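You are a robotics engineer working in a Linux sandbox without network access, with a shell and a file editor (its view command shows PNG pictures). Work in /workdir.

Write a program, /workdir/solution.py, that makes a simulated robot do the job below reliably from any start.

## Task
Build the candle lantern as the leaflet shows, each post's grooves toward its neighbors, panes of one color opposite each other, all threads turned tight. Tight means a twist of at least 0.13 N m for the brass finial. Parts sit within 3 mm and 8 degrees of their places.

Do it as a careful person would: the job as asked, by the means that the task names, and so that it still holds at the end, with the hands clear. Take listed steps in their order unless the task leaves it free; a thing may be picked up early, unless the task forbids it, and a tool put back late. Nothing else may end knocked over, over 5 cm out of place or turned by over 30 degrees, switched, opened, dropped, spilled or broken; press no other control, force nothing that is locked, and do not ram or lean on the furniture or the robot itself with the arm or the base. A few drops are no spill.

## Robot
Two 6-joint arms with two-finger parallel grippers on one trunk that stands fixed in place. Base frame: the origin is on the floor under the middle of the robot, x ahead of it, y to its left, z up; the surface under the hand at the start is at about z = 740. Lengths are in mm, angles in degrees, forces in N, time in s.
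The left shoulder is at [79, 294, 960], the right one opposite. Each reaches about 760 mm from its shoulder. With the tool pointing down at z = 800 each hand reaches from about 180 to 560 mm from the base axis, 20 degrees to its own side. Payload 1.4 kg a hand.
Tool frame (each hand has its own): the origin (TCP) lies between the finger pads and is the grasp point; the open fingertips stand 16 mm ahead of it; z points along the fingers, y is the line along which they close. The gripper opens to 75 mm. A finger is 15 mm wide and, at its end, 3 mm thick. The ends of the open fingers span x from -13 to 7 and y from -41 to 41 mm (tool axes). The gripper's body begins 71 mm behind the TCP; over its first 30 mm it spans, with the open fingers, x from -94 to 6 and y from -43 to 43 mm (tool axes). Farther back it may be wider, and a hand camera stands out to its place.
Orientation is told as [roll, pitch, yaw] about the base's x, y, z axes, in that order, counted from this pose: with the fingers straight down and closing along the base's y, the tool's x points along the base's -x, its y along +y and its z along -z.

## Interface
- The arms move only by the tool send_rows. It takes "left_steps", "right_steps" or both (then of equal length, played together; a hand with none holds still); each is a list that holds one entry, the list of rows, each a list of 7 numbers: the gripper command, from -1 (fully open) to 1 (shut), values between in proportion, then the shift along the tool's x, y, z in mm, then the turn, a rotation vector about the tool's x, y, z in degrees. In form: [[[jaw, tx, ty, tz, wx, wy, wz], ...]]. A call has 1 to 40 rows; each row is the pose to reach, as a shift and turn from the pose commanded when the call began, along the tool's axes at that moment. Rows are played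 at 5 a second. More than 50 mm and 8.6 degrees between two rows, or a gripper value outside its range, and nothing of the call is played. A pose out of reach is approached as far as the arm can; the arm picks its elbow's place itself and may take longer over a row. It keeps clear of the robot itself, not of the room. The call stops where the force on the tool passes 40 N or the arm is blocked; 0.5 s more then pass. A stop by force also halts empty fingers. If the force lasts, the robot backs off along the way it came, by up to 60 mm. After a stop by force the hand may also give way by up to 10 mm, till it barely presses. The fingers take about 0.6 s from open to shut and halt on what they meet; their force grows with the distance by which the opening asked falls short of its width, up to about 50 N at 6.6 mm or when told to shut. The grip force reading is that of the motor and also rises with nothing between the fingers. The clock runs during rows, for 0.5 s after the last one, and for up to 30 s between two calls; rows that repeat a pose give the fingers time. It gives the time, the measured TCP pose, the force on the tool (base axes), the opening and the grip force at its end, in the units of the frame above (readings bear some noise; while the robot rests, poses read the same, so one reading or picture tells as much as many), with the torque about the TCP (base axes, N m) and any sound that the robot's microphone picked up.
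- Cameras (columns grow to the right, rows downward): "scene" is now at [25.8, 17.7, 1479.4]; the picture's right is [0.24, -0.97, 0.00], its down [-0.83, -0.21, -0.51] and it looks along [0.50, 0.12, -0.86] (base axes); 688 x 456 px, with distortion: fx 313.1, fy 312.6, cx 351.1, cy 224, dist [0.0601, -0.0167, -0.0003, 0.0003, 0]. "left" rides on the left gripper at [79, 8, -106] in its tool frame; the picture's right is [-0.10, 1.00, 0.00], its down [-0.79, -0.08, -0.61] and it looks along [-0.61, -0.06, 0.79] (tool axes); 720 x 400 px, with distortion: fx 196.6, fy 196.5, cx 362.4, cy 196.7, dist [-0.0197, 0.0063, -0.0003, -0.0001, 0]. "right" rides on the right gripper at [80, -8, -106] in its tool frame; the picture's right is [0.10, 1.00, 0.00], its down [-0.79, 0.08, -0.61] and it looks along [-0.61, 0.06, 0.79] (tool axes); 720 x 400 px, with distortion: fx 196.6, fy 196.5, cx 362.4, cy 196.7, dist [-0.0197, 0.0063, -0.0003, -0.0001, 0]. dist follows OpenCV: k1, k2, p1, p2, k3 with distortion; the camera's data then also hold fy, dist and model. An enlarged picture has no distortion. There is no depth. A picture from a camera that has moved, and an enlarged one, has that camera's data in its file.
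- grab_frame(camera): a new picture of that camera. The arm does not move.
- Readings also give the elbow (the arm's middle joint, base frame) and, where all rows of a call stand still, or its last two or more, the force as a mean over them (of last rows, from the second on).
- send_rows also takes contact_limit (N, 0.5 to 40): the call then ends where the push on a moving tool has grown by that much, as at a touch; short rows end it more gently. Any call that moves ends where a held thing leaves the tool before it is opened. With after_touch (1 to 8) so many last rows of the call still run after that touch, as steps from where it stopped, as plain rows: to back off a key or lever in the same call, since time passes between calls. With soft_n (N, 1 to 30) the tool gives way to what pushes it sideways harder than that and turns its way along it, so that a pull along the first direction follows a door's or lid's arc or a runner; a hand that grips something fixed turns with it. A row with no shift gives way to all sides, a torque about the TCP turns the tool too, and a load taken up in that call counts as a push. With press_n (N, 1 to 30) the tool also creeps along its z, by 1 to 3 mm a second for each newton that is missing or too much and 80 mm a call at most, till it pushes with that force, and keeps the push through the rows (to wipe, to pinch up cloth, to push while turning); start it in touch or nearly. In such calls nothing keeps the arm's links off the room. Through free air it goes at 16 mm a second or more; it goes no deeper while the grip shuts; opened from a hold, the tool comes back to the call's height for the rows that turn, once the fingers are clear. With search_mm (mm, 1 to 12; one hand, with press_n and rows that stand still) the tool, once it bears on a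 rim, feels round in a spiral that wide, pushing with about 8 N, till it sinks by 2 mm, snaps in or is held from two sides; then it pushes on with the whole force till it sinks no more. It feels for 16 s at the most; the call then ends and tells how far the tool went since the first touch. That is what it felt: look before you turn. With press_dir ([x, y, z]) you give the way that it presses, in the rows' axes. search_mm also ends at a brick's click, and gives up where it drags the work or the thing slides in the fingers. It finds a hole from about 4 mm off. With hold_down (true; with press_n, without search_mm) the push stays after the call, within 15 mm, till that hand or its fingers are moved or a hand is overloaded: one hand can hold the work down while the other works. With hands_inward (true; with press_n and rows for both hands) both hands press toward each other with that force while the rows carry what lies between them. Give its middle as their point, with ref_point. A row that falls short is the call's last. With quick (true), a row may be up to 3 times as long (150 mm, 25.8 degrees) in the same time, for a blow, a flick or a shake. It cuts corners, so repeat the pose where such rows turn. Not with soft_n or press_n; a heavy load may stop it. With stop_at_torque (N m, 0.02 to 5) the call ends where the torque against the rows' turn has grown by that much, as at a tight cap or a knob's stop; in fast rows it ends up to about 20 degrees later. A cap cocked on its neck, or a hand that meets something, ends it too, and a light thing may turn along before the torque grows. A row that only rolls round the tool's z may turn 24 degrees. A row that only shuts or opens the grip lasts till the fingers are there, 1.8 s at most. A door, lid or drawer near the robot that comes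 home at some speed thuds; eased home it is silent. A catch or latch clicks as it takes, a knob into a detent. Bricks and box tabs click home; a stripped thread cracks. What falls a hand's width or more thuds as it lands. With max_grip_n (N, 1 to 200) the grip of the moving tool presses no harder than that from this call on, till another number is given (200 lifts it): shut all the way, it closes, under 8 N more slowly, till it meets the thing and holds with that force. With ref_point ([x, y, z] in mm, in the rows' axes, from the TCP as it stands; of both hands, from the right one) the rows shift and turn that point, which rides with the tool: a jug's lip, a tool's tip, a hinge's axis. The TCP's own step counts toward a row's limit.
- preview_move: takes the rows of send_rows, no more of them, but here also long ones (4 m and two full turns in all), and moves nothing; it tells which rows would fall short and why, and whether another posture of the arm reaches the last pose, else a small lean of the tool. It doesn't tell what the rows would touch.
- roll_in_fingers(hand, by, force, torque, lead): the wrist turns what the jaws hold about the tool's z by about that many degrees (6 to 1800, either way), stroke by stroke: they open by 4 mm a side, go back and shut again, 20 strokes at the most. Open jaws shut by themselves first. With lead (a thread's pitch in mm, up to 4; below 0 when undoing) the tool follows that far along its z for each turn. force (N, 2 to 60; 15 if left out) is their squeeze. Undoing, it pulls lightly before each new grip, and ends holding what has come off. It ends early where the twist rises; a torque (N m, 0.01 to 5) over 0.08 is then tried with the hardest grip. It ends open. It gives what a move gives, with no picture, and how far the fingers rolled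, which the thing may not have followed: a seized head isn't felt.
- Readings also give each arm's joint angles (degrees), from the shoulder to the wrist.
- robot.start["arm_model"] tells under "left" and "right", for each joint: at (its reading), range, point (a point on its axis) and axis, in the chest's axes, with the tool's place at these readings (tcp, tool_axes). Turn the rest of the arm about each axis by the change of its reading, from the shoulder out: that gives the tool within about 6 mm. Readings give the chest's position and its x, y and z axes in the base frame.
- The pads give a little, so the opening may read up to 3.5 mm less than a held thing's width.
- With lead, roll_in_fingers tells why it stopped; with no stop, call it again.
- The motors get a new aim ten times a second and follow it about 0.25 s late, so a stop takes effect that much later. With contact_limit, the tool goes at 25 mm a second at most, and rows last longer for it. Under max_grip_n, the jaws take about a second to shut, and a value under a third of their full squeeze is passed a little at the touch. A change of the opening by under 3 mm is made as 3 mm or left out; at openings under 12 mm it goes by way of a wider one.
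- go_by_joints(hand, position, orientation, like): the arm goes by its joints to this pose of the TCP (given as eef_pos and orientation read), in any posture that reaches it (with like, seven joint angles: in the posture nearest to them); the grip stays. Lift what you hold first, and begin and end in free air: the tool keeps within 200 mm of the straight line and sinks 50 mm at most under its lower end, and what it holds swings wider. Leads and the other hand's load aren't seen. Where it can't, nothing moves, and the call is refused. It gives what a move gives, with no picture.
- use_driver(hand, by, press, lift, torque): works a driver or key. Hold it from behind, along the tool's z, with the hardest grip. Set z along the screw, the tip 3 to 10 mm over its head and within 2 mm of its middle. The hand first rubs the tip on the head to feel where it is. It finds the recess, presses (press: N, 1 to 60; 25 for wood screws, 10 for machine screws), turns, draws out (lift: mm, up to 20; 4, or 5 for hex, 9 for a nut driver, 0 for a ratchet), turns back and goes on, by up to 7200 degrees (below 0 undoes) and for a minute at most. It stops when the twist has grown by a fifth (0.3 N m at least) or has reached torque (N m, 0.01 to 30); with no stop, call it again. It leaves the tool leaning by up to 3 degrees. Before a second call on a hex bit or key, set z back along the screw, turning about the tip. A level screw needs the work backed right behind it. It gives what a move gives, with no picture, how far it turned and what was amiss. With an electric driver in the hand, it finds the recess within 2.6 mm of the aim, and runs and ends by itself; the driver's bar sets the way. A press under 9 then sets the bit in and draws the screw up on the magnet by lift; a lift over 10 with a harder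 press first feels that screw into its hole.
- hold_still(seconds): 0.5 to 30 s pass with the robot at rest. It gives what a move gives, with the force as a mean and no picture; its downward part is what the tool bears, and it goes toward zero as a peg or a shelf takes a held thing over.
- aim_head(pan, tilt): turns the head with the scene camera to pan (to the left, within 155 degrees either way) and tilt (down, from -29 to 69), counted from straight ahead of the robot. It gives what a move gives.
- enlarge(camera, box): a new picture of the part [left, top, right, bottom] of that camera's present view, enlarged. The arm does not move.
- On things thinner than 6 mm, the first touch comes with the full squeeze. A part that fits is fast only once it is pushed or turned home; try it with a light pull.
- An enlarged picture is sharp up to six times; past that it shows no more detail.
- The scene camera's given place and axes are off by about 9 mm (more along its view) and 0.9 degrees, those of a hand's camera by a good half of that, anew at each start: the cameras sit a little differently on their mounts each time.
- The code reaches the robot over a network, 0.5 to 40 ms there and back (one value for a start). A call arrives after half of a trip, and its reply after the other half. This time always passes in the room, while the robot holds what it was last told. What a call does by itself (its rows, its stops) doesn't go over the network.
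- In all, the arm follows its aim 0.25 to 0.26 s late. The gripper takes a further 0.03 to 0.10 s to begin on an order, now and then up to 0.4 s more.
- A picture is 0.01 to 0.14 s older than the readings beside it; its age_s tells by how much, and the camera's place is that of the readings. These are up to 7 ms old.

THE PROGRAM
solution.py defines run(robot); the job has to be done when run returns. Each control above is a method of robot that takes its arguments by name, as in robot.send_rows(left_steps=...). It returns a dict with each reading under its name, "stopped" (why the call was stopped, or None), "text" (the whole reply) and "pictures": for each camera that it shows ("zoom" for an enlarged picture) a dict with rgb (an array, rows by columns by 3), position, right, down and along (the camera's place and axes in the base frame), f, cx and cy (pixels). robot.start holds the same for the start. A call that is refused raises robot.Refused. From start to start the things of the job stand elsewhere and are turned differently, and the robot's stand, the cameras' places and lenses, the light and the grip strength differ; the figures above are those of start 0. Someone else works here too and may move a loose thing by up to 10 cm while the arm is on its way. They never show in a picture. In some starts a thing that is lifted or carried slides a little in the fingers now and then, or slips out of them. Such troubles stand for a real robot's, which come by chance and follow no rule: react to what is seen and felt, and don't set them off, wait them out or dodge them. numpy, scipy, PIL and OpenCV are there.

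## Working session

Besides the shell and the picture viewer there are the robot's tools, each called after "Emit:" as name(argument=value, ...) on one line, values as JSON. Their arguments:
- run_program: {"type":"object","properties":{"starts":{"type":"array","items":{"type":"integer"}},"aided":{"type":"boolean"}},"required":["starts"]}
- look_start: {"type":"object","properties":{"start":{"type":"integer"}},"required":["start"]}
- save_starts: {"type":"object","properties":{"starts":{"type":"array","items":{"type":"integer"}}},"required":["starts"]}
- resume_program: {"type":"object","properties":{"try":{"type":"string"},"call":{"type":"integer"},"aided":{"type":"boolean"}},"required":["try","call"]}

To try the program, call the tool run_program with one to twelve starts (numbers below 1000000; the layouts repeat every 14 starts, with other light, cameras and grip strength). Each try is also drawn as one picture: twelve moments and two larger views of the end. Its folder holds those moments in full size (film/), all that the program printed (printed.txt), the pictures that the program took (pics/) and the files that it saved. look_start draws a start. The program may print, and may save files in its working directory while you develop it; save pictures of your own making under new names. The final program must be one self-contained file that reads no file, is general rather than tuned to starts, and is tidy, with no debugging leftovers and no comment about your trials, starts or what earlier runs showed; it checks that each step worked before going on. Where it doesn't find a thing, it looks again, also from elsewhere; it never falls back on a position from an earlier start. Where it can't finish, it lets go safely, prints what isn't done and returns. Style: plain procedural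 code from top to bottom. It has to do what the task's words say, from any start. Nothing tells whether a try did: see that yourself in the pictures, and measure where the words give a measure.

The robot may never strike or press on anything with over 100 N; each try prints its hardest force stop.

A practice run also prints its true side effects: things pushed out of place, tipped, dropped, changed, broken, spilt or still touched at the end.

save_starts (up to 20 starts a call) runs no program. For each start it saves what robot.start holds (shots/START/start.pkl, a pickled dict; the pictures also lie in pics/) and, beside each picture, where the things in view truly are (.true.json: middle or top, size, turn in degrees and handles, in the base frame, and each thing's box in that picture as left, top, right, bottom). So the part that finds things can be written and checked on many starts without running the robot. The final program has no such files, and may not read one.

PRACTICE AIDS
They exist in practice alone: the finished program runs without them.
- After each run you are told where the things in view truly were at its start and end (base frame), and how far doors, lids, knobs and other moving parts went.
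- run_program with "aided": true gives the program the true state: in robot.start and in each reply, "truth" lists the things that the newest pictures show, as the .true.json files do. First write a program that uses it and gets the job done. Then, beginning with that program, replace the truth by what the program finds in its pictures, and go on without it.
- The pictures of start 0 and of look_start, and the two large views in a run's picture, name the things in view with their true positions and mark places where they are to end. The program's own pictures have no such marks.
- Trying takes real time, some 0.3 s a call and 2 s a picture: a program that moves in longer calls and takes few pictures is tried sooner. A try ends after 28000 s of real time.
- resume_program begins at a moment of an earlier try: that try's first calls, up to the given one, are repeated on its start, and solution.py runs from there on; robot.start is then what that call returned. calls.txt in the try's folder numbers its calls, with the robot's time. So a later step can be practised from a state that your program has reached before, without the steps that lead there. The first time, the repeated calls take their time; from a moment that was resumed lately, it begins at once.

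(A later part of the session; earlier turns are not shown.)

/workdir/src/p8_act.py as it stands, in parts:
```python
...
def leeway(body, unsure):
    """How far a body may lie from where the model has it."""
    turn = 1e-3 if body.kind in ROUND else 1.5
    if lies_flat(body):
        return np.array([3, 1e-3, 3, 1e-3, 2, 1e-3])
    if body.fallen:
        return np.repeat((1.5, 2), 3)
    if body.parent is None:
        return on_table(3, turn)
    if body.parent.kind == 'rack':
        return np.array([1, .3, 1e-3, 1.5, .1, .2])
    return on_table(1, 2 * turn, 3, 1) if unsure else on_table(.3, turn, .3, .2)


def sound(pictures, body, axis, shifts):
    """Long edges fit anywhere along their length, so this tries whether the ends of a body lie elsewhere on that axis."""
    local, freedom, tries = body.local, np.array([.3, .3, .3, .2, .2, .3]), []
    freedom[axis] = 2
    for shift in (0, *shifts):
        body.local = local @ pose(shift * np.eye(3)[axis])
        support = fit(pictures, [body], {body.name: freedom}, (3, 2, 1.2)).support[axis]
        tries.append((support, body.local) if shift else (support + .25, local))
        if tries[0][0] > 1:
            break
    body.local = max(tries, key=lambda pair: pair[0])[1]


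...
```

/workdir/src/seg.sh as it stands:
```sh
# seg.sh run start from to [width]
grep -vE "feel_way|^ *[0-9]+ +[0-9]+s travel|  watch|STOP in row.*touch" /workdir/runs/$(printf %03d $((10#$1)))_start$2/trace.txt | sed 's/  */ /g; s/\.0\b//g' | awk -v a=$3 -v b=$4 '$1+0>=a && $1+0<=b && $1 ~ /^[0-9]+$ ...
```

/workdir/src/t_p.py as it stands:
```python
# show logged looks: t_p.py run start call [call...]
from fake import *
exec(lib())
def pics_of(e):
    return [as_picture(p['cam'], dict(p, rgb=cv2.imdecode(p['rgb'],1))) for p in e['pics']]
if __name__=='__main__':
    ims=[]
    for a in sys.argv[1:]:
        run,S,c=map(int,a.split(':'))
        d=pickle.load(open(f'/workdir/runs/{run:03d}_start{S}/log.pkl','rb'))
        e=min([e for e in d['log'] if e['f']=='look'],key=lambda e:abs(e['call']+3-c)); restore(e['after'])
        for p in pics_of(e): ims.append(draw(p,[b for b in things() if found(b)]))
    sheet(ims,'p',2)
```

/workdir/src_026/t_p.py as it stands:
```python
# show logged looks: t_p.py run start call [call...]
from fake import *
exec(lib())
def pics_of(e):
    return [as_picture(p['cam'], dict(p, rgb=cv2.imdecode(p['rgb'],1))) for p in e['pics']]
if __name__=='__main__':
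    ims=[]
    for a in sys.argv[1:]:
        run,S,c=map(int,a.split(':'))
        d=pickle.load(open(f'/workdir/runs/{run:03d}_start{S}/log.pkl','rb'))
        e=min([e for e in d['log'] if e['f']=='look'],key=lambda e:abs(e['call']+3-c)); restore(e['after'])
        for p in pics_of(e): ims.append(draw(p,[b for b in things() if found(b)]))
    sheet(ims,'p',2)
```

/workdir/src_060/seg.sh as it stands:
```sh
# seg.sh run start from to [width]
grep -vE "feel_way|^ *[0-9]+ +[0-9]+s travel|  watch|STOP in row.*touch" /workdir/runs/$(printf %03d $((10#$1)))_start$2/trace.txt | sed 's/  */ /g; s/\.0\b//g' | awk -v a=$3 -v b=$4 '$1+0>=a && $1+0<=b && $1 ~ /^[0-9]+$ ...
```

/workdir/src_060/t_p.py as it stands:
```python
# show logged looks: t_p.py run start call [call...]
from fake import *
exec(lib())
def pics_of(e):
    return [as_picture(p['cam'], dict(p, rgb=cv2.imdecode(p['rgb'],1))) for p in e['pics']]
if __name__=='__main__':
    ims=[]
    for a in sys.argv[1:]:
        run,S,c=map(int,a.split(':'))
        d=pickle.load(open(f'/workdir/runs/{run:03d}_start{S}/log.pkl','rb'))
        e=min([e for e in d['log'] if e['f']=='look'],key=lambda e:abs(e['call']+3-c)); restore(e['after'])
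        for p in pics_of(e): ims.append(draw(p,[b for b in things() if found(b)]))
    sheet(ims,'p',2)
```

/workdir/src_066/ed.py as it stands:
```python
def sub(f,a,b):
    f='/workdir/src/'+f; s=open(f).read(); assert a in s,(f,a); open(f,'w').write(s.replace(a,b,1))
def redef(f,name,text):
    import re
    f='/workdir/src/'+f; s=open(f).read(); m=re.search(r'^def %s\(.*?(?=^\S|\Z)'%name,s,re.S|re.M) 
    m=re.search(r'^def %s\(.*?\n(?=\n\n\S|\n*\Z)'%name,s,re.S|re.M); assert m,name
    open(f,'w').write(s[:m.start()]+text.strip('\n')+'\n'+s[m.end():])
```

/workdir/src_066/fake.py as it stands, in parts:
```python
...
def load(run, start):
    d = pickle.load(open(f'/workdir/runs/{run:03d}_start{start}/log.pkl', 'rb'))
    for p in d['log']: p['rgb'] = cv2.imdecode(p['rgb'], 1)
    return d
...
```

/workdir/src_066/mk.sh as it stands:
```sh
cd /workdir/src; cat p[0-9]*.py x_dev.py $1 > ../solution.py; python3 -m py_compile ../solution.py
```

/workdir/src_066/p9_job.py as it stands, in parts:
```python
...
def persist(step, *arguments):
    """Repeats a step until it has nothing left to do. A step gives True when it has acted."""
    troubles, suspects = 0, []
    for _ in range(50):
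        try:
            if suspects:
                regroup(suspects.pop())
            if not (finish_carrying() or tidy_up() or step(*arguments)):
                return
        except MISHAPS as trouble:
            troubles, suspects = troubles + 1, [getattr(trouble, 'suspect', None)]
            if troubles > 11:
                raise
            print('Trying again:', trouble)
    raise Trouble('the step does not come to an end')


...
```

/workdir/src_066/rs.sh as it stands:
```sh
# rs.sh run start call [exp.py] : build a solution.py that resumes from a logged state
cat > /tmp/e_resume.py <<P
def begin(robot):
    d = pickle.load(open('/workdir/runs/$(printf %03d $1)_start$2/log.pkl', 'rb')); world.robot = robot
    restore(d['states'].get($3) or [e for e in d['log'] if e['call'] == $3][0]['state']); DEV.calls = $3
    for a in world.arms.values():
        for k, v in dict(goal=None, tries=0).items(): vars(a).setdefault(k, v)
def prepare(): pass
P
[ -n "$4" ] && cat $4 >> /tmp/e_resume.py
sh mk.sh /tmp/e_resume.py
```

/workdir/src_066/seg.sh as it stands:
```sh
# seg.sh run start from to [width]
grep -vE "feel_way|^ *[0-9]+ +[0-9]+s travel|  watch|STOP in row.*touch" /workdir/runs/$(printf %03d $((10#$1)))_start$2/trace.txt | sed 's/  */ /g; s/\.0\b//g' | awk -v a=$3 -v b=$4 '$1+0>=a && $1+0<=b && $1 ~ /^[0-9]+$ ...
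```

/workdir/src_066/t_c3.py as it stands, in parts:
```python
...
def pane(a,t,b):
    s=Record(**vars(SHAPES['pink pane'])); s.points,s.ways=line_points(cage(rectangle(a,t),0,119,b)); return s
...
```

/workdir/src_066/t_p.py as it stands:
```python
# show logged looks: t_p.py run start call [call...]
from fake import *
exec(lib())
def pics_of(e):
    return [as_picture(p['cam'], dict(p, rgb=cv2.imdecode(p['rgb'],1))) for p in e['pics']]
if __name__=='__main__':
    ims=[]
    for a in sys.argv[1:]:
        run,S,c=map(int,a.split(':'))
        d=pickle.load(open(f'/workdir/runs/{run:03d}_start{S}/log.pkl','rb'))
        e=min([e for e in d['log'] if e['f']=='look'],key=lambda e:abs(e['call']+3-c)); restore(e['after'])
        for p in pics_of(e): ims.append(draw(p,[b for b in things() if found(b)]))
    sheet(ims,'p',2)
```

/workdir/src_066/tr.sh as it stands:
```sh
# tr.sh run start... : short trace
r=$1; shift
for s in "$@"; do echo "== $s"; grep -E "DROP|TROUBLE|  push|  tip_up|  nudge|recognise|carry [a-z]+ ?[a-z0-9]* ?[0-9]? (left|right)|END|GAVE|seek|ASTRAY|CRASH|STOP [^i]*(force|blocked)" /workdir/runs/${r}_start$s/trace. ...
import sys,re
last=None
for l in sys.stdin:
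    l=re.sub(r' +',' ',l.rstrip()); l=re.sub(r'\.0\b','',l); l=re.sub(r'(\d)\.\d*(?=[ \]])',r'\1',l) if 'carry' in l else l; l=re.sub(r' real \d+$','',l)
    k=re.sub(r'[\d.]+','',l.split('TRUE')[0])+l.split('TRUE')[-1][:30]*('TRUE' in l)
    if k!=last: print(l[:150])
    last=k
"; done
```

```bash
cd /workdir/src; cat > /tmp/e.py <<'E'
from ed import *
sub('p8_act.py', """        if tries[0][0] > 1:
            break
""", "")
sub('p8_act.py', "np.array([1, .3, 1e-3, 1.5, .1, .2])", "np.array([5 if unsure else 1, .3, 1e-3, 1.5, .1, .2])")
E
python3 - < /tmp/e.py; python3 t_lk.py 68:173:686 68:173:636 68:177:728 68:169:786; sh tr.sh 068 170 | sed -n '/DROP pane 1/,/carry pane 0/p'; sh tr.sh 068 174 | sed -n '/DROP finial/,$p'; cat p8y_pane.py
```

```text
68:173:686 pane 1 ok [-26.4   0.5   0.    0.2  -0.    0.2] 0.9s
68:173:636 pane 0 ok [-0.   0.1 -0.   0.1 -0.   0. ] 0.3s
68:177:728 pane 1 ok [-0.  -0.1 -0.  -0.1 -0.  -0.1] 0.3s
68:169:786 rack ok [ 0. -0. -0.  0. -0.  0.] 0.1s
 535 692s DROP pane 1 [333.6 272.6 827.2]
 562 720s recognise pane 1 True [268.3 188.1 742.5] lean 90 fallen None score 1.79 TRUE []
 579 756s push [253.6 148.9 742.5 -26.4 90. ] []
 609 793s push [275. 119.2 742.5 10.5 90. ] []
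 758 960s look TROUBLE the pane 1 is not where it was
 766 970s recognise pane 1 True [252.4 155.8 742.5] lean 90 fallen None score 1.28 TRUE []
 766 970s push [252.4 155.8 742.5 26.1 90. ] []
 994 1295s recognise pane 1 True [275.5 104.9 742.5] lean 90 fallen None score 0.91 TRUE []
 994 1295s tip_up TROUBLE the pane 1 did not stand up
1020 1331s recognise pane 1 True [275.9 106.1 742.5] lean 90 fallen None score 1.69 TRUE []
1048 1387s tip_up TROUBLE the pane 1 did not stand up
1074 1426s recognise pane 1 True [274.2 103.9 742.5] lean 90 fallen None score 1.82 TRUE []
1102 1482s tip_up TROUBLE the pane 1 did not stand up
1127 1520s recognise pane 1 True [273.1 102.8 742.5] lean 90 fallen None score 1.87 TRUE []
1155 1577s tip_up TROUBLE the pane 1 did not stand up
1181 1621s recognise pane 1 True [271.5 101. 742.5] lean 90 fallen None score 1.85 TRUE []
1209 1682s tip_up TROUBLE the pane 1 did not stand up
1235 1722s recognise pane 1 True [269.7 98.6 742.5] lean 90 fallen None score 1.74 TRUE []
1263 1779s tip_up [269.6 29.3 799.9 0.7 1.6] []
1263 1779s carry pane 1 left tilt 40 cost 4 to [ 0 50 20 0 0 0]
1314 1846s carry pane 1 right tilt 35 cost 0 to [ -0 -50 20 0 0 -0]
1326 1870s DROP pane 1 [367.4 -42.7 903.9]
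1353 1901s recognise pane 1 True [366.5 -39.8 819.1] lean 0 base score 0.52 TRUE []
1355 1916s carry pane 1 left tilt 30 cost 0 to [ -0 -50 20 0 0 -0]
1393 1968s carry pane 0 left tilt 30 cost 1 to [ 0 50 20 0 0 180]
1170 1631s DROP finial 2 [442.9 -97.4 897.1]
1194 1663s recognise finial 2 True [504.3 -87.6 750.5] lean 89 fallen None score 1.79 TRUE []
1196 1678s carry finial 2 right tilt 65 cost 5 to [ 422 -163 745 -18 -26 -67]
1204 1691s take TROUBLE something is in the way of the fingers at the finial 2
1225 1723s recognise finial 2 True [504.4 -87.4 750.3] lean 88 fallen None score 1.76 TRUE []
1227 1738s carry finial 2 right tilt 65 cost 7 to [ 422 -163 745 -17 -26 -66]
1235 1751s take TROUBLE something is in the way of the fingers at the finial 2
1256 1784s recognise finial 2 True [504.1 -87.9 750.7] lean 89 fallen None score 1.78 TRUE []
1258 1799s carry finial 2 right tilt 40 cost 5 to [ 421 -161 742 -9 -13 -68 ]
1266 1811s ASTRAY [-12.2 -4.9 1.4 0.5 -2.1 -1.4] [ 21.1 42.4 114.2 -21.9 67.4 -20.5] [ 21.1 42.3 113.5 -23.5 67. -21. ] ["right joints allow a turn ab
1267 1812s ASTRAY [-12.3 -4.9 1.4 0.5 -2.1 -1.4] [ 21.1 42.4 114.2 -21.9 67.4 -20.5] [ 21.1 42.3 113.5 -23.4 67. -21. ] []
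1267 1812s take TROUBLE something is in the way of the fingers at the finial 2
1268 1818s ASTRAY [ 9.8 2.2 1.8 -0.8 2.3 1.1] [ 21. 24.5 106.8 1.1 67. -21. ] [ 21. 25.4 105.9 3.6 67. -21. ] ["right joints allow a turn about the to
1269 1819s ASTRAY [ 9.8 2.2 1.8 -0.8 2.3 1.1] [ 21. 24.5 106.8 1.1 67. -21. ] [ 21. 25.4 105.9 3.6 67. -21. ] []
1289 1845s recognise finial 2 True [504. -86.8 751.5] lean 89 fallen None score 1.76 TRUE []
1291 1861s carry finial 2 left tilt 80 cost 6 to [ 413 -157 745 2 30 -7]
1315 1904s recognise finial 2 True [ 411.7 -153.1 752.6] lean 0 None score 1.97 TRUE []
1315 1904s carry finial 1 right tilt 15 cost 2 to [-50 50 154 0 0 -30 ]
1365 1969s carry finial 2 right tilt 15 cost 2 to [ 50 50 154 -0 -0 -135 ]
1409 2023s carry finial 3 right tilt 30 cost 2 to [ 50 -50 154 0 0 15 ]
1449 2083s END real 2262 cpu 294 MB 442
# ---------------------------------------------------------------- raising a pane that lies flat
# Such a pane is too wide for the fingers. It is pushed to a side of the lantern and tipped up against that.
# Points on the table are complex numbers here, and so are turns.

WALLS = np.concatenate([QUARTERS @ pose((x, 70, 0)) for x in (-30, 0, 30)])
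PANE_CORNERS = rectangle(44.5, PANE_HEIGHT / 2)
PANE_RIM = np.append(line_points(rim(PANE_CORNERS, 0), 14)[0] @ (1, 1j, 0), PANE_CORNERS @ (1, 1j))


def edge_pushes():
    """How a pane shifts and turns, step by step, when it is pushed at points of its edge, and the way of the fingertips."""
    points = np.append(np.linspace(-34, 34, 5) - .5j * PANE_HEIGHT, np.linspace(-49j, 49j, 5) - 44.5)
    points, inward = np.append(points, -points).repeat(3)[:, None], np.repeat([1j, 1, -1j, -1], 15)[:, None]
    ways = inward * np.exp(1j * np.radians(np.tile((-12, 0, 12), 20)))[:, None]
    rates, steps = (points.conj() * ways).imag / np.abs(PANE_RIM).max() ** 2, np.arange(12., 109, 12)
    shifts, turns = np.cumsum(12 * ways * np.exp(1j * rates * (steps - 6)), 1), np.exp(1j * rates * steps)
    tips = np.hstack([points - 13 * inward, points - 4 * inward, shifts + turns * (points - 4 * inward)])
    return Record(shifts=shifts, turns=turns, tips=tips)


EDGE_PUSHES = edge_pushes()


def as_points(numbers, height=0.):
    return np.stack([numbers.real, numbers.imag, np.full(np.shape(numbers), TABLE + height)], -1)


def as_numbers(T):
    """The middle of a pane that lies in the pose T, and the direction of its width."""
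    return middle_of(PANES[0], T) @ (1, 1j, 0), T[:3, 2] @ (-1j, 1, 0)


def tipping(wall, axes, angles, press):
    """Poses of the shut hand, turned as axes, that tip a pane up against a wall. They aim too near the wall by press."""
    tips, angles = FINGERTIPS @ axes.T, np.radians(angles)
    tip = tips[(tips @ (LEFT + UP)).argmin()]
    height, reach = tip[2] - tips[:, 2].min() + .8, PANE_HEIGHT - 1 - 2.5 * np.sin(angles)
    points = np.column_stack([0 * angles, reach * np.cos(angles) + (5 - height) * np.sin(angles) - press,
                              reach * np.sin(angles) + height * np.cos(angles)])
    return wall @ pose(points - tip, axes)


def tipping_plans(ignore):
    """For each place at the lantern where a pane can be tipped up, the best hand and how that is turned."""
    turns = [(about(AHEAD, -14) @ tool(np.zeros(3), yaw + aside, tilt)[:3, :3], abs(aside) / 40 + tilt / 40)
             for yaw in (0, 180) for aside in (0, 25, -25) for tilt in (0, 15, 30, 45)]
    plans, room = {}, floor_room(standing_but(ignore))
    for hand in SIDE:
        mover, around = hand_bulk(hand, 0), surroundings(hand, ignore, [])
        for k, wall in enumerate(where(world.bodies['base']) @ WALLS):
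            middle, turn = as_numbers(wall @ pose((0, PANE_HEIGHT / 2 + 12, 0)) @ FLAT)
            if on_map(room, as_points(middle + turn * PANE_RIM)).min() < 2 or room_on_table(as_points(middle + 75j * turn)) < 3:
                continue
            for axes, cost in turns:
                path = tipping(wall, axes, np.linspace(0, 90, 7), 0)
                entry = raised(pose(28 * wall[:3, 1]) @ path[0], np.array([50, 3]))
                path = np.concatenate([entry, path[1:], raised(path[-1:], 40)])
                cost += strain(hand, path)
                if cost < (plans[k].cost if k in plans else np.inf):
                    gap = clearance(hand, joints_for(hand, path), mover, around, 12).min()
                    cost += (12 - gap) ** 2 / 100 if gap > 1 else np.inf
                    if cost < (plans[k].cost if k in plans else np.inf):
                        plans[k] = Record(hand=hand, axes=axes, wall=WALLS[k], middle=middle, turn=turn, cost=cost)
    return list(plans.values())


def misfit(plan, middle, turn):
    """How far a pane lies from where it can be tipped up, along the wall, across it and in its turn; up to 1 will do."""
    shift = (middle - plan.middle) / plan.turn
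    return np.abs([shift.real / 18, shift.imag / 13, np.degrees(np.angle((turn / plan.turn) ** 2)) / 2 / 10])


def push_routes(pane, plans):
    """Searches for a few pushes in a row that bring a pane to a wall. Gives the first ones of such routes, best first."""
    room, (middle, turn) = floor_room(standing_but([pane])), as_numbers(where(pane))
    margin = min(on_map(room, as_points(middle + turn * PANE_RIM)).min(), 6)
    shape, totals = EDGE_PUSHES.shifts.shape, np.full(EDGE_PUSHES.shifts.size, np.inf)

    def onward(states):
        middles, turns, costs, firsts = states.T[..., None, None]
        tips = as_points(middles + turns * EDGE_PUSHES.tips)
        middles, turns = middles + turns * EDGE_PUSHES.shifts, turns * EDGE_PUSHES.turns
        gaps = on_map(room, as_points(middles[..., None] + turns[..., None] * PANE_RIM)).min(-1)
        cramped = np.maximum(14 - on_map(room, tips), 0) + 100 * (room_on_table(tips) < 3) * (np.arange(shape[1] + 2) == 0)
        steps = .06 + np.maximum(margin - gaps, 0) / 2 + awkwardness(as_points(middles)) / 6 + cramped[..., 2:] / 8
        costs = costs + 1 + cramped[..., :1] / 2 + np.cumsum(steps + 100 * (np.abs(np.angle(EDGE_PUSHES.turns)) > .8), -1)
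        firsts = np.where(firsts.real < 0, np.arange(totals.size).reshape(shape), firsts)
        states = np.stack([middles, turns, costs, firsts], -1).reshape(-1, 4)
        return states[states[:, 2].real < 25]

    states = np.array([(middle, turn, 0, -1)])
    for _ in range(6):
        states = piecewise(onward, states, 40)
        middles, turns, costs, firsts = *states.T[:2], states[:, 2].real, states[:, 3].real.astype(int)
        hopes = np.full(len(states), np.inf)
        for plan in plans:
            miss = misfit(plan, middles, turns)
            np.minimum.at(totals, firsts, np.where(miss.max(0) < .7, costs + plan.cost + miss.mean(0), np.inf))
            hopes = np.minimum(hopes, costs + plan.cost + length(miss.T) / 4)
        order = np.argsort(hopes)[:20000]
        cells = np.round([middles.real / 16, middles.imag / 16, np.angle(turns ** 2) * 3]).T[order]
        states = states[order[np.sort(np.unique(cells, axis=0, return_index=True)[1])[:400]]]
        if np.isfinite(totals).sum() > 20:
            break
    return [np.unravel_index(k, shape) for k in np.argsort(totals)[:min(np.isfinite(totals).sum(), 25)]]


def push_toward_wall(pane, plans):
    """Gives whether there was a way."""
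    middle, turn = as_numbers(where(pane))
    for kind, step in push_routes(pane, plans):
        plan = plan_push(pane, as_points(middle + turn * EDGE_PUSHES.tips[kind, :step + 3], SKIM))
        if plan:
            place = as_points(middle + turn * EDGE_PUSHES.shifts[kind, step])
            end = upright(place, np.degrees(np.angle(EDGE_PUSHES.turns[kind, step])))
            push(pane, plan, end @ pose(-as_points(middle)))
            return True
    return False


def tip_up(pane, plan):
    """Pushes the far end of a pane with a fingertip: first against the wall, then up until the pane stands."""
    hand, base = plan.hand, world.bodies['base']

    def wall():
        T = where(base) @ plan.wall
        return T @ pose((middle_of(pane.kind, inverse(T) @ where(pane))[0], 0, 0))

    def behind():
        return tipping(wall(), plan.axes, [0], PANE_HEIGHT / 2 - middle_of(pane.kind, inverse(wall()) @ where(pane))[1] - 10)[0]

    def follow(poses):
        if play(hand, joints_for(hand, raised(poses, height)), 25):
            raise Trouble('the %s cannot be tipped up' % pane.name, pane)

    park(OTHER[hand])
    set_jaws(hand, 0, max_grip_n=20)
    travel(hand, joints_for(hand, raised(behind(), 50)))
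    look(hand, base)
    look(hand, pane)
    height = touch_down(hand, pane, behind()) + 1.2
    angles = np.concatenate([[0, 0, .5, 1.5], np.arange(3, 71, 2.5)])
    arc = tipping(wall(), plan.axes, angles, 13 - angles / 12)
    follow(np.concatenate([behind()[None], between(behind(), arc[0], 3), arc]))
    pane.local = wall() @ pose((0, 2.5, 0), about(AHEAD, -15))
    look(hand, base)
    follow(tipping(wall(), plan.axes, np.arange(78, 90.1, 1), 0))
    slide_to(hand, raised(aim_of(hand), 45), 3)
    pane.local = wall() @ pose((0, 3, 0))
    lose(pane)
    if not inspect(pane, pane.last) or lean_of(where(pane)) > 80:
        raise Trouble('the %s did not stand up' % pane.name)


def raise_pane(pane):
    """Takes the next step toward standing a flat pane up: clears its way, pushes it or tips it. Gives whether there was one."""
    light = [b for b in things(*ROUND, 'frame') if found(b) and b.parent is None]
    plans, (middle, turn) = tipping_plans([pane] + light), as_numbers(where(pane))
    if not plans:
        return False
    nearest = min(plans, key=lambda plan: plan.cost + abs(plan.middle - middle) / 100)
    lane = as_points(np.append(np.linspace(middle, nearest.middle, 12), nearest.middle + 30j * nearest.turn))
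    if any(length(footprint(b, where(b))[:, None, :2] - lane[:, :2]).min() < 75 and set_aside(b, lane) for b in light):
        return True
    plans = tipping_plans([pane])
    ready = [plan for plan in plans if misfit(plan, middle, turn).max() < 1]
    if ready:
        tip_up(pane, min(ready, key=lambda plan: plan.cost))
    return bool(ready or plans and push_toward_wall(pane, plans))
```

```bash
cd /workdir/src; sh seg.sh 68 170 1020 1105 230; sh seg.sh 68 170 1235 1263 230; grep -E "  (push|tip_up|touch_down)| push " ../runs/068_start170/trace.txt | sed 's/  */ /g' | cut -c1-150 | sed -n 1,24p; python3 - <<'E'
import pickle
d=pickle.load(open('/workdir/runs/068_start170/log.pkl','rb'))
print([(e['f'],e['call']) for e in d['log'] if 1020<=e['call']<=1105 or 1235<=e['call']<=1263])
E
```

```text
1020 1331s likeliest pane 1 3 [1.96, 1.91, 1.38, 1.32] [277. 107. 741. 90.] [277. 106. 741. 90.] [261. 121. 742. 90.]
1020 1331s recognise pane 1 True [275.9 106.1 742.5] lean 90 fallen None score 1.69 TRUE []
1022 1345s tip_up left cost 0.3 [0.8 0.1 0. ] 
1027 1351s look l n2 base 0.88/427 drift 1.1/0.1 off 0.3 at [315.7 -35.6 740. -0. -0. -91.7]
1030 1353s look l n2 pane 1 0.59/432 drift 2.2/0.3 off 0.1 at [273.2 46.8 742.5 -90. 1.1 -1.1]
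1033 1358s touch_down -1.5
1038 1368s look l n2 base 0.83/403 drift 3.8/0.5 off 0.7 at [315.7 -36.5 740. -0. -0. -91.4]
1040 1375s STOP None ['heard: thud'] [ 0. -0.3 0.3]
1048 1387s likeliest pane 1 3 [1.71, 1.7, 1.36, 1.32] [274. 104. 744. 90.] [274. 104. 743. 90.] [277. 101. 762. 90.]
1048 1387s recognise pane 1 True [274.5 103.9 742.5] lean 90 fallen None score 1.71 TRUE []
1048 1387s tip_up TROUBLE the pane 1 did not stand up
1048 1387s regroup None 
1066 1406s find_lost scene [('pane 1', [])]
1066 1406s likeliest pane 1 1 [2.52, 2.48, 2.38, 2.32, 2.17, 2.15, 1.9, 1.87] [273. 103. 750. 86.] [273. 103. 750. 89.] [264. 100. 776. 88.]
1074 1426s likeliest pane 1 3 [1.99, 1.94, 1.44, 1.39] [274. 104. 742. 90.] [275. 104. 741. 89.] [259. 119. 743. 89.]
1074 1426s recognise pane 1 True [274.2 103.9 742.5] lean 90 fallen None score 1.82 TRUE []
1076 1441s tip_up left cost 0.3 [0.8 0.2 0. ] 
1081 1447s look l n2 base 0.89/427 drift 1.4/0.1 off 0.2 at [315.7 -36.5 740. -0. -0. -91.4]
1084 1449s look l n2 pane 1 0.61/431 drift 2.4/0.3 off 0.1 at [272.4 45. 742.5 -90. 1. -1. ]
1087 1454s touch_down -1.1
1092 1464s look l n2 base 0.80/405 drift 3.6/0.4 off 0.2 at [315.6 -37.8 740. -0. -0. -90.9]
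1094 1472s STOP None ['heard: thud'] [ 0.3 -0.5 -0.3]
1102 1482s likeliest pane 1 3 [1.28, 1.12, 0.98, 0.95] [273. 102. 742. 90.] [273. 100. 756. 92.] [257. 86. 749. 89.]
1102 1482s recognise pane 1 True [272.6 101.9 742.5] lean 90 fallen None score 1.25 TRUE []
1102 1482s tip_up TROUBLE the pane 1 did not stand up
1102 1482s regroup None 
1235 1722s likeliest pane 1 3 [1.9, 1.89, 1.42, 1.35] [270. 99. 741. 90.] [269. 99. 742. 90.] [254. 114. 744. 90.]
1235 1722s recognise pane 1 True [269.7 98.6 742.5] lean 90 fallen None score 1.74 TRUE []
1237 1736s tip_up left cost 0.3 [0.8 0.2 0. ] 
1242 1743s look l n2 base 0.88/427 drift 1.3/0.1 off 0.3 at [315.5 -40.4 740. -0. -0. -89.8]
1245 1744s look l n2 pane 1 0.67/433 drift 2.5/0.2 off 0.1 at [ 268.3 158.9 742.5 -0.4 127.1 -127.1]
1248 1749s touch_down -1.3
1253 1760s look l n2 base 0.79/400 drift 4.4/0.3 off 0.4 at [315.6 -41.4 740. -0. -0. -89.3]
1263 1779s likeliest pane 1 3 [1.1, 1.07, 0.74, 0.69] [270. 29. 800. 2.] [269. 30. 800. 178.] [279. 29. 805. 67.]
1263 1779s recognise pane 1 True [269.6 29.3 799.9] lean 2 fallen None score 1.09 TRUE []
1263 1779s tip_up [269.6 29.3 799.9 0.7 1.6] []
1263 1779s carry pane 1 left tilt 40 cost 4.4 to [ 0. 50. 20. 0. 0. 0.] real 1836
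 564 733s push pane 1 left cost 0.5 [268.3 188.1 742.5 -20.5 90. ] -> [258.6 141.1 742.5] turn -6 
 573 749s touch_down 0.1
 579 756s push [253.6 148.9 742.5 -26.4 90. ] []
 579 756s push pane 1 left cost 1.2 [253.6 148.9 742.5 -26.4 90. ] -> [275.3 191.4 742.5] turn 23 
 588 767s touch_down -0.5
 594 774s push [264.1 189.1 742.5 -8. 90. ] []
 594 774s push pane 1 left cost 0.7 [264.1 189.1 742.5 -8. 90. ] -> [278.7 118.9 742.5] turn 16 
 603 785s touch_down 1.0
 609 793s push [275. 119.2 742.5 10.5 90. ] []
 609 793s push pane 1 left cost 1.2 [275. 119.2 742.5 10.5 90. ] -> [264.6 153.6 742.5] turn 13 
 618 805s touch_down -0.7
 624 812s push [262.4 150. 742.5 21.7 90. ] []
 624 812s push pane 1 left cost 0.6 [262.4 150. 742.5 21.7 90. ] -> [274.4 129.2 742.5] turn -7 
 633 822s touch_down -0.4
 639 828s push [262. 150.9 742.5 21.5 90. ] []
 639 828s push pane 1 left cost 0.6 [262. 150.9 742.5 21.5 90. ] -> [273.2 129.7 742.5] turn -11 
 648 838s touch_down -0.3
 654 844s push [265.7 130.7 742.5 10.7 90. ] []
 654 844s push pane 1 left cost 1.2 [265.7 130.7 742.5 10.7 90. ] -> [263.9 154.6 742.5] turn 11 
 663 854s touch_down 0.9
 669 860s push [260.1 150.8 742.5 19.2 90. ] []
 669 860s push pane 1 left cost 0.5 [260.1 150.8 742.5 19.2 90. ] -> [258. 162.6 742.5] turn 6 
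 678 870s touch_down -0.5
 684 876s push [255.7 161.8 742.5 24.7 90. ] []
[('recognise', 1020), ('look', 1024), ('look', 1027), ('look', 1035), ('recognise', 1048), ('find_lost', 1066), ('recognise', 1074), ('resurvey', 1050), ('look', 1078), ('look', 1081), ('look', 1089), ('recognise', 1102), ('resurvey', 1103), ('recognise', 1235), ('look', 1239), ('look', 1242), ('look', 1250), ('recognise', 1263)]
```

```bash
cd /workdir/src; python3 t_p.py 68:170:1038 68:170:1253; grep -hE "tip_up" ../runs/0[4-6]*/trace.txt | grep -E "  tip_up" | sed 's/  */ /g' | cut -c1-100 | tail -40
```

```text
 358 514s tip_up [307.8 77.3 800.6 1.5 1.3] [([313.0, 73.0, 800.0], -1.0, 1)]
 886 1226s tip_up TROUBLE the pane 2 did not stand up
 941 1321s tip_up TROUBLE the pane 2 did not stand up
 994 1415s tip_up [337.8 67. 799.8 1.5 1.4] []
 791 1007s tip_up [334.7 66.9 799.4 0.7 5.6] []
 790 1039s tip_up TROUBLE the pane 2 did not stand up
 844 1146s tip_up [333. 73.3 799.8 3.6 1.2] []
 675 922s tip_up TROUBLE the pane 0 did not stand up
 729 1020s tip_up [366. 51. 799.7 3.7 0.1] []
1020 1433s tip_up [372. 50.6 799.9 -66.3 0.1] []
1292 1782s tip_up [361.3 -75.5 799.9 -1.8 1.4] []
1095 1650s tip_up TROUBLE the pane 0 did not stand up
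1150 1741s tip_up [328.1 78.3 799.9 -3.7 1.3] []
 805 1012s tip_up [292.4 80.3 799.6 -32.3 0. ] []
 887 1139s tip_up [328.6 80.4 799.9 -2.5 4.7] []
 994 1295s tip_up TROUBLE the pane 1 did not stand up
1048 1387s tip_up TROUBLE the pane 1 did not stand up
1102 1482s tip_up TROUBLE the pane 1 did not stand up
1155 1577s tip_up TROUBLE the pane 1 did not stand up
1209 1682s tip_up TROUBLE the pane 1 did not stand up
1263 1779s tip_up [269.6 29.3 799.9 0.7 1.6] []
 956 1351s tip_up [349.1 68.5 799.7 4.8 1.4] []
1145 1588s tip_up [335.7 26.2 799.5 3.1 1.6] []
```

View /workdir/v/p.png

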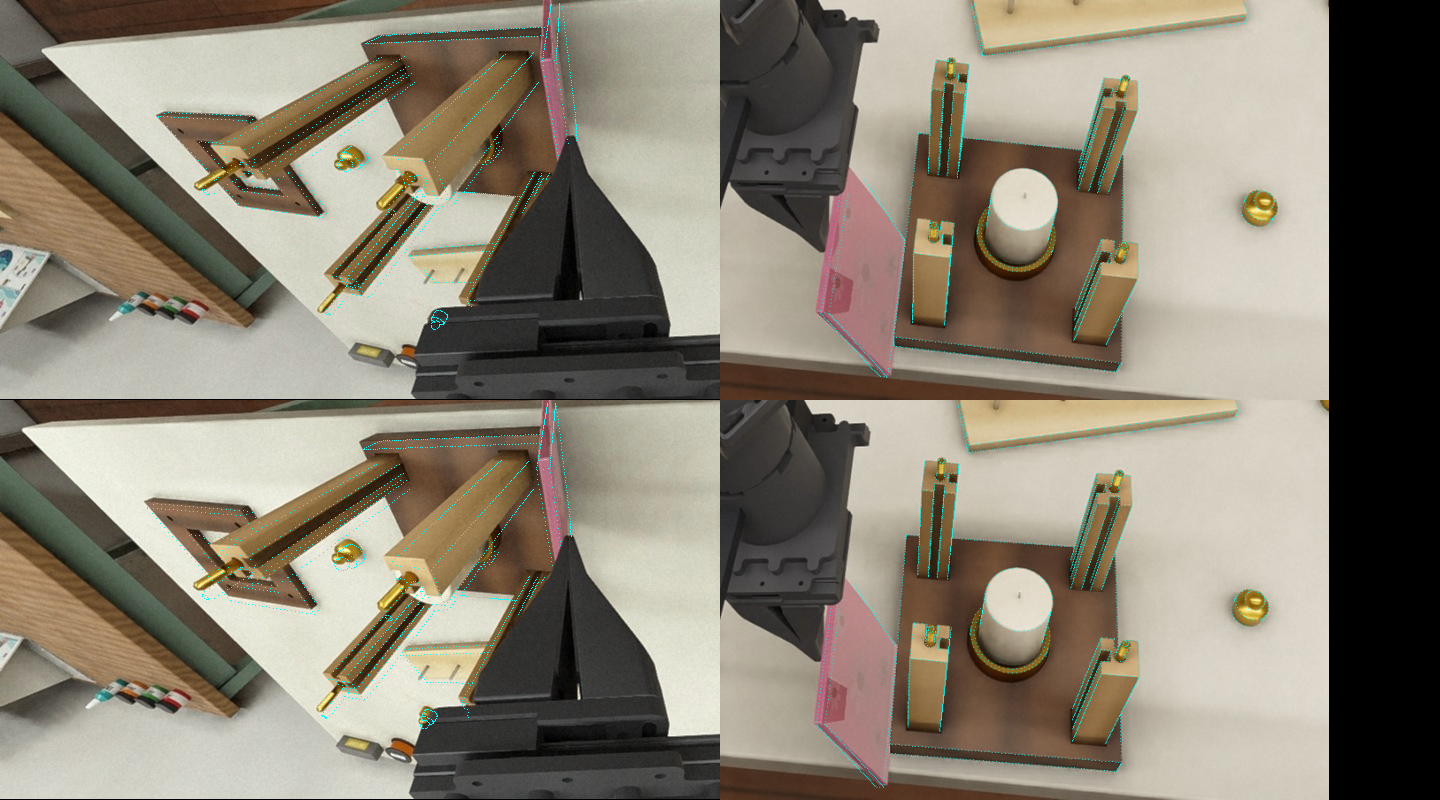

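```bash
cd /workdir/src; grep -n -A10 "^def add_body" p*.py; grep -n -A12 "^def lose" p*.py
```

```text
p2_shapes.py:191:def add_body(name, kind, local, parent=None):
p2_shapes.py-192-    world.bodies[name] = Record(name=name, kind=kind, shape=SHAPES.get(kind), local=local, parent=parent,
p2_shapes.py-193-                                last=None, hints=[], sought=False, fallen=False, dropped=False, tight=False)
p2_shapes.py-194-    return world.bodies[name]
p2_shapes.py-195-
p2_shapes.py-196-
p2_shapes.py-197-def where(body):
p2_shapes.py-198-    return body.local if body.parent is None else where(body.parent) @ body.local
p2_shapes.py-199-
p2_shapes.py-200-
p2_shapes.py-201-def put(body, T):
p2_shapes.py:232:def lose(body):
p2_shapes.py-233-    """Notes that a body has to be looked for."""
p2_shapes.py-234-    if found(body):
p2_shapes.py-235-        body.last, body.hints, body.sought = where(body), [], False
p2_shapes.py-236-    body.parent, body.local, body.fallen, body.tight = None, NOWHERE, False, False
p2_shapes.py-237-
p2_shapes.py-238-
p2_shapes.py-239-def skin_points(bodies):
p2_shapes.py-240-    return np.vstack([apply(where(b), b.shape.skin) for b in bodies] + [np.zeros((0, 3))])
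p2_shapes.py-241-
p2_shapes.py-242-
p2_shapes.py-243-def standing_but(ignore):
p2_shapes.py-244-    return [b for b in standing() if not any(b is i for i in ignore)]
```

```bash
cd /workdir/src; cat > /tmp/e.py <<'E'
from ed import *
sub('p2_shapes.py', "dropped=False, tight=False)", "dropped=False, tight=False, tipped=0)")
sub('p8y_pane.py', '''    """Pushes the far end of a pane with a fingertip: first against the wall, then up until the pane stands."""''',
 '''    """Pushes the far end of a pane with a fingertip: first against the wall, then up until the pane stands.

    One that has fallen back is pushed a little farther the next time.
    """''')
sub('p8y_pane.py', "np.arange(78, 90.1, 1), 0))\n", "np.linspace(78, 90.5 + min(pane.tipped, 3), 14), 0))\n    pane.tipped += 1\n")
sub('p9_job.py', "for _ in range(50):", "for _ in range(80):")
sub('p9_job.py', "troubles > 11", "troubles > 14")
E
python3 - < /tmp/e.py; sed -i 's/for k, v in dict(goal=None, tries=0).items(): vars(a).setdefault(k, v)/for k, v in dict(goal=None, tries=0).items(): vars(a).setdefault(k, v)/' rs.sh; sh tr.sh 068 170 >/dev/null; grep -cE "  push" ../runs/068_start170/trace.txt; grep -E "^ *[0-9]+ +[0-9]+s push " ../runs/068_start170/trace.txt | sed 's/  */ /g' | cut -c1-120 | sed -n '8,40p'; cat p8x_push.py
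```

```text
26
 669 860s push pane 1 left cost 0.5 [260.1 150.8 742.5 19.2 90. ] -> [258. 162.6 742.5] turn 6 
 684 876s push pane 1 left cost 0.6 [255.7 161.8 742.5 24.7 90. ] -> [268.8 141.7 742.5] turn -7 
 699 891s push pane 1 left cost 0.5 [263. 142.1 742.5 17.4 90. ] -> [259.2 165.8 742.5] turn 7 
 714 907s push pane 1 left cost 0.7 [253.2 162.3 742.5 23. 90. ] -> [265.7 141.8 742.5] turn -7 
 729 925s push pane 1 left cost 0.5 [262.7 138.6 742.5 16.2 90. ] -> [258.6 162.2 742.5] turn 11 
 744 943s push pane 1 left cost 0.6 [251.3 156.8 742.5 26.3 90. ] -> [269.1 125.6 742.5] turn -17 
 766 970s push pane 1 left cost 0.6 [252.4 155.8 742.5 26.1 90. ] -> [270.1 124.6 742.5] turn -17 
 782 995s push pane 1 left cost 1.2 [263.2 124.4 742.5 9.5 90. ] -> [259.5 160.1 742.5] turn 17 
 797 1013s push pane 1 left cost 0.6 [256.4 151.8 742.5 27.5 90. ] -> [276.6 122.1 742.5] turn -11 
 812 1031s push pane 1 right cost 0.6 [271.9 119.6 742.5 16.4 90. ] -> [270.6 131.5 742.5] turn 4 
 828 1060s push pane 1 left cost 1.2 [267.6 130.4 742.5 20.7 90. ] -> [263.4 154. 742.5] turn 3 
 844 1086s push pane 1 left cost 0.5 [262.2 151.1 742.5 21.2 90. ] -> [259.9 162.9 742.5] turn 4 
 859 1102s push pane 1 left cost 0.6 [257.7 160. 742.5 23.7 90. ] -> [269.7 139.3 742.5] turn -11 
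 874 1120s push pane 1 right cost 0.6 [265.2 138.6 742.5 12.1 90. ] -> [264.8 150.6 742.5] turn 4 
 890 1147s push pane 1 left cost 0.5 [262.3 151.8 742.5 15.3 90. ] -> [272. 129.8 742.5] turn -7 
 906 1173s push pane 1 right cost 0.6 [264.4 136.5 742.5 10.7 90. ] -> [263.4 160.5 742.5] turn 7 
 922 1199s push pane 1 left cost 0.5 [259.5 162.3 742.5 17.4 90. ] -> [275.9 130.3 742.5] turn -5 
 938 1226s push pane 1 left cost 1.2 [268.8 131.8 742.5 11.7 90. ] -> [269.1 155.8 742.5] turn -1 
 952 1240s push pane 1 left cost 0.5 [272.8 150.9 742.5 6.6 90. ] -> [282.9 116.3 742.5] turn -5 
# ---------------------------------------------------------------- pushing parts that cannot be gripped

FINGERTIPS = at_height(rectangle(5.5, 2.8, -.5), 16)
PUSHING = (tool(np.zeros(3), ALL_ROUND[::2, None, None], np.arange(0., 61, 15)[:, None])
           @ pose(axes=about(AHEAD, np.array([0., 20, -20])))).reshape(-1, 4, 4)
SKIM = 1.3


def floor_room(bodies):
    """A map of how far each square mm of the table is from these bodies; negative within them."""
    taken = (relief(bodies) > TABLE).astype(np.uint8)
    return cv2.distanceTransform(1 - taken, cv2.DIST_L2, 3) - cv2.distanceTransform(taken, cv2.DIST_L2, 3)


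def awkwardness(points):
    """A cost for places on the table that are hard to reach, or near its edge."""
    beyond = np.maximum(np.abs(distance_to_arms(points) - 380) - 130, 0) + np.maximum(250 - points[..., 0], 0)
    return beyond / 40 + np.maximum(45 - room_on_table(points), 0) / 5


def plan_push(body, points):
    """The best hand and its poses for leading the shut fingertips through these points; None if there is no way."""
    tips = apply(PUSHING, FINGERTIPS)
    lowest = tips[..., 2:] < tips[..., 2:].min(1, keepdims=True) + .5
    paths = pose(points - ((tips * lowest).sum(1) / lowest.sum(1))[:, None]) @ PUSHING[:, None]
    hover, best = max(top_of(host_of(body)) - points[0, 2], 20) + 30, None
    down, up = raised(paths[:, :1], hover * np.array([1, .6, .3, 0])), raised(paths[:, -1:], hover * np.array([.5, 1]))
    whole = np.concatenate([down, paths[:, :0:-2], up], 1)
    for hand in SIDE:
        mover, before, after = hand_bulk(hand, 0), surroundings(hand, [], []), surroundings(hand, [body], [])
        costs = strain(hand, whole) + (180 - lean_of(PUSHING)) / 30
        for g in np.argsort(costs)[:60]:
            if costs[g] >= (best.cost if best else np.inf):
                break
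            joints = joints_for(hand, raised(whole[g], 3))
            gap = min(clearance(hand, joints[:4], mover, before, 10).min(), clearance(hand, joints[4:], mover, after, 10).min())
            cost = costs[g] + (10 - gap) / 5
            if gap > 2 and cost < (best.cost if best else np.inf):
                best = Record(hand=hand, path=paths[g], hover=hover, on_table=points[0, 2] < TABLE + 3, cost=cost)
    return best


def touch_down(hand, body, T):
    """Lowers the fingertips from above until they touch the table, which they should in the pose T. Gives the error."""
    slide_to(hand, raised(T, 35))
    if feel_way(hand, raised(T, 8), 5, 6) > 3 or feel_way(hand, raised(T, -6), 1.5, 3) > 9.5:
        raise Trouble('something is in the way of the fingers at the %s' % body.name, body)
    return hand_pose(hand)[2, 3] - T[2, 3]


def push(body, plan, move):
    """Pushes a part with the shut fingertips, by which it should make this move, and looks where it has got to."""
    hand, planned = plan.hand, middle_of(body.kind, where(body))
    park(OTHER[hand])
    set_jaws(hand, 0, max_grip_n=20)
    travel(hand, joints_for(hand, raised(plan.path[0], plan.hover)))
    look(hand, body)
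    path = pose(middle_of(body.kind, where(body)) - planned) @ plan.path
    if plan.on_table:
        path = raised(path, touch_down(hand, body, raised(path[0], -SKIM)))
    else:
        reach_down(hand, body, path[0], plan.hover)
    steps = np.concatenate([path[:1]] + [between(a, b, 5) for a, b in zip(path, path[1:])])
    stopped = play(hand, joints_for(hand, steps), contact_limit=8)
    slide_to(hand, pose(3 * unit((path[-2] - path[-1])[:3, 3])) @ aim_of(hand))
    slide_to(hand, raised(aim_of(hand), plan.hover), 10)
    body.local = move @ body.local
    if lies_flat(body) and not stopped:
        with suppress(Trouble):
            return look(hand, body)
    lose(body)
    if not inspect(body, body.last):
        raise Trouble('the %s is not where it was pushed' % body.name)


def nudge(body):
    """Pushes a part straight out into the open, off whatever it lies on. Gives whether there was a way."""
    others, options = standing_but([body]), []
    heights, room = relief(others), floor_room(others)
    skin, middle, steps = skin_points([body]), middle_of(body.kind, where(body)), np.arange(0., 160, 5)
    for way in about(UP, ALL_ROUND) @ AHEAD:
        moved = skin + steps[:, None, None] * way
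        clashes = (moved[..., 2] < on_map(heights, moved) - 4).sum(1)
        costs = steps / 120 + awkwardness(middle + steps[:, None] * way)
        costs += (40 - np.clip(on_map(room, moved).min(1), -25, 40)) / 12
        costs += 100 * (np.maximum.accumulate(clashes) > clashes[0] + 2) + 100 * (steps < 25)
        rolling = body.fallen * (body.kind in ROUND) * (1 - abs(where(body)[:3, 2] @ way))
        distance, across = steps[costs.argmin()], np.cross(UP, way)
        for aside in np.linspace(-.7, .7, 5) * np.abs((skin - middle) @ across).max():
            strip = skin[np.abs((skin - middle) @ across - aside) < 5]
            if costs.min() < 100 and len(strip):
                along = ((strip - middle) @ way).min() + np.linspace(-13, distance - 4, 9)
                points = middle + aside * across + along[:, None] * way
                points[:, 2] = max(on_map(heights, points).max() + SKIM, strip[:, 2].min() - 4)
                if points[0, 2] < strip[:, 2].max() - 3:
                    cost = costs.min() + abs(aside) / 25 + rolling + world.random.uniform()
                    options.append((cost, points, pose(distance * way)))
    for _, points, move in sorted(options, key=lambda option: option[0])[:40]:
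        plan = plan_push(body, points)
        if plan:
            push(body, plan, move)
            return True
    return False
```

```bash
cd /workdir/src; sh mk.sh e_drop.py; python3 t_n.py 3 2>&1 | tail -3; awk 'length>130' p[0-9]*.py | head
```

```text
L3 [330.  10.] 35s sim 690 179MB  fr:r10/4^ fi:l15/4^ ba:l20/0^ cu:l25/2 ca:r30/1 po:r25/1 po:l35/1 po:r55/2 po:r35/4 po:r20/1* pi:l25/1 pi:l35/3 ra:l20/3* te:l25/1 te:l50/1 ra:l40/1* fr:r10/1 fi:l15/2 fi:r15/2 fi:r35/2 fi:r40/3 l210 r210 l210 r210
```

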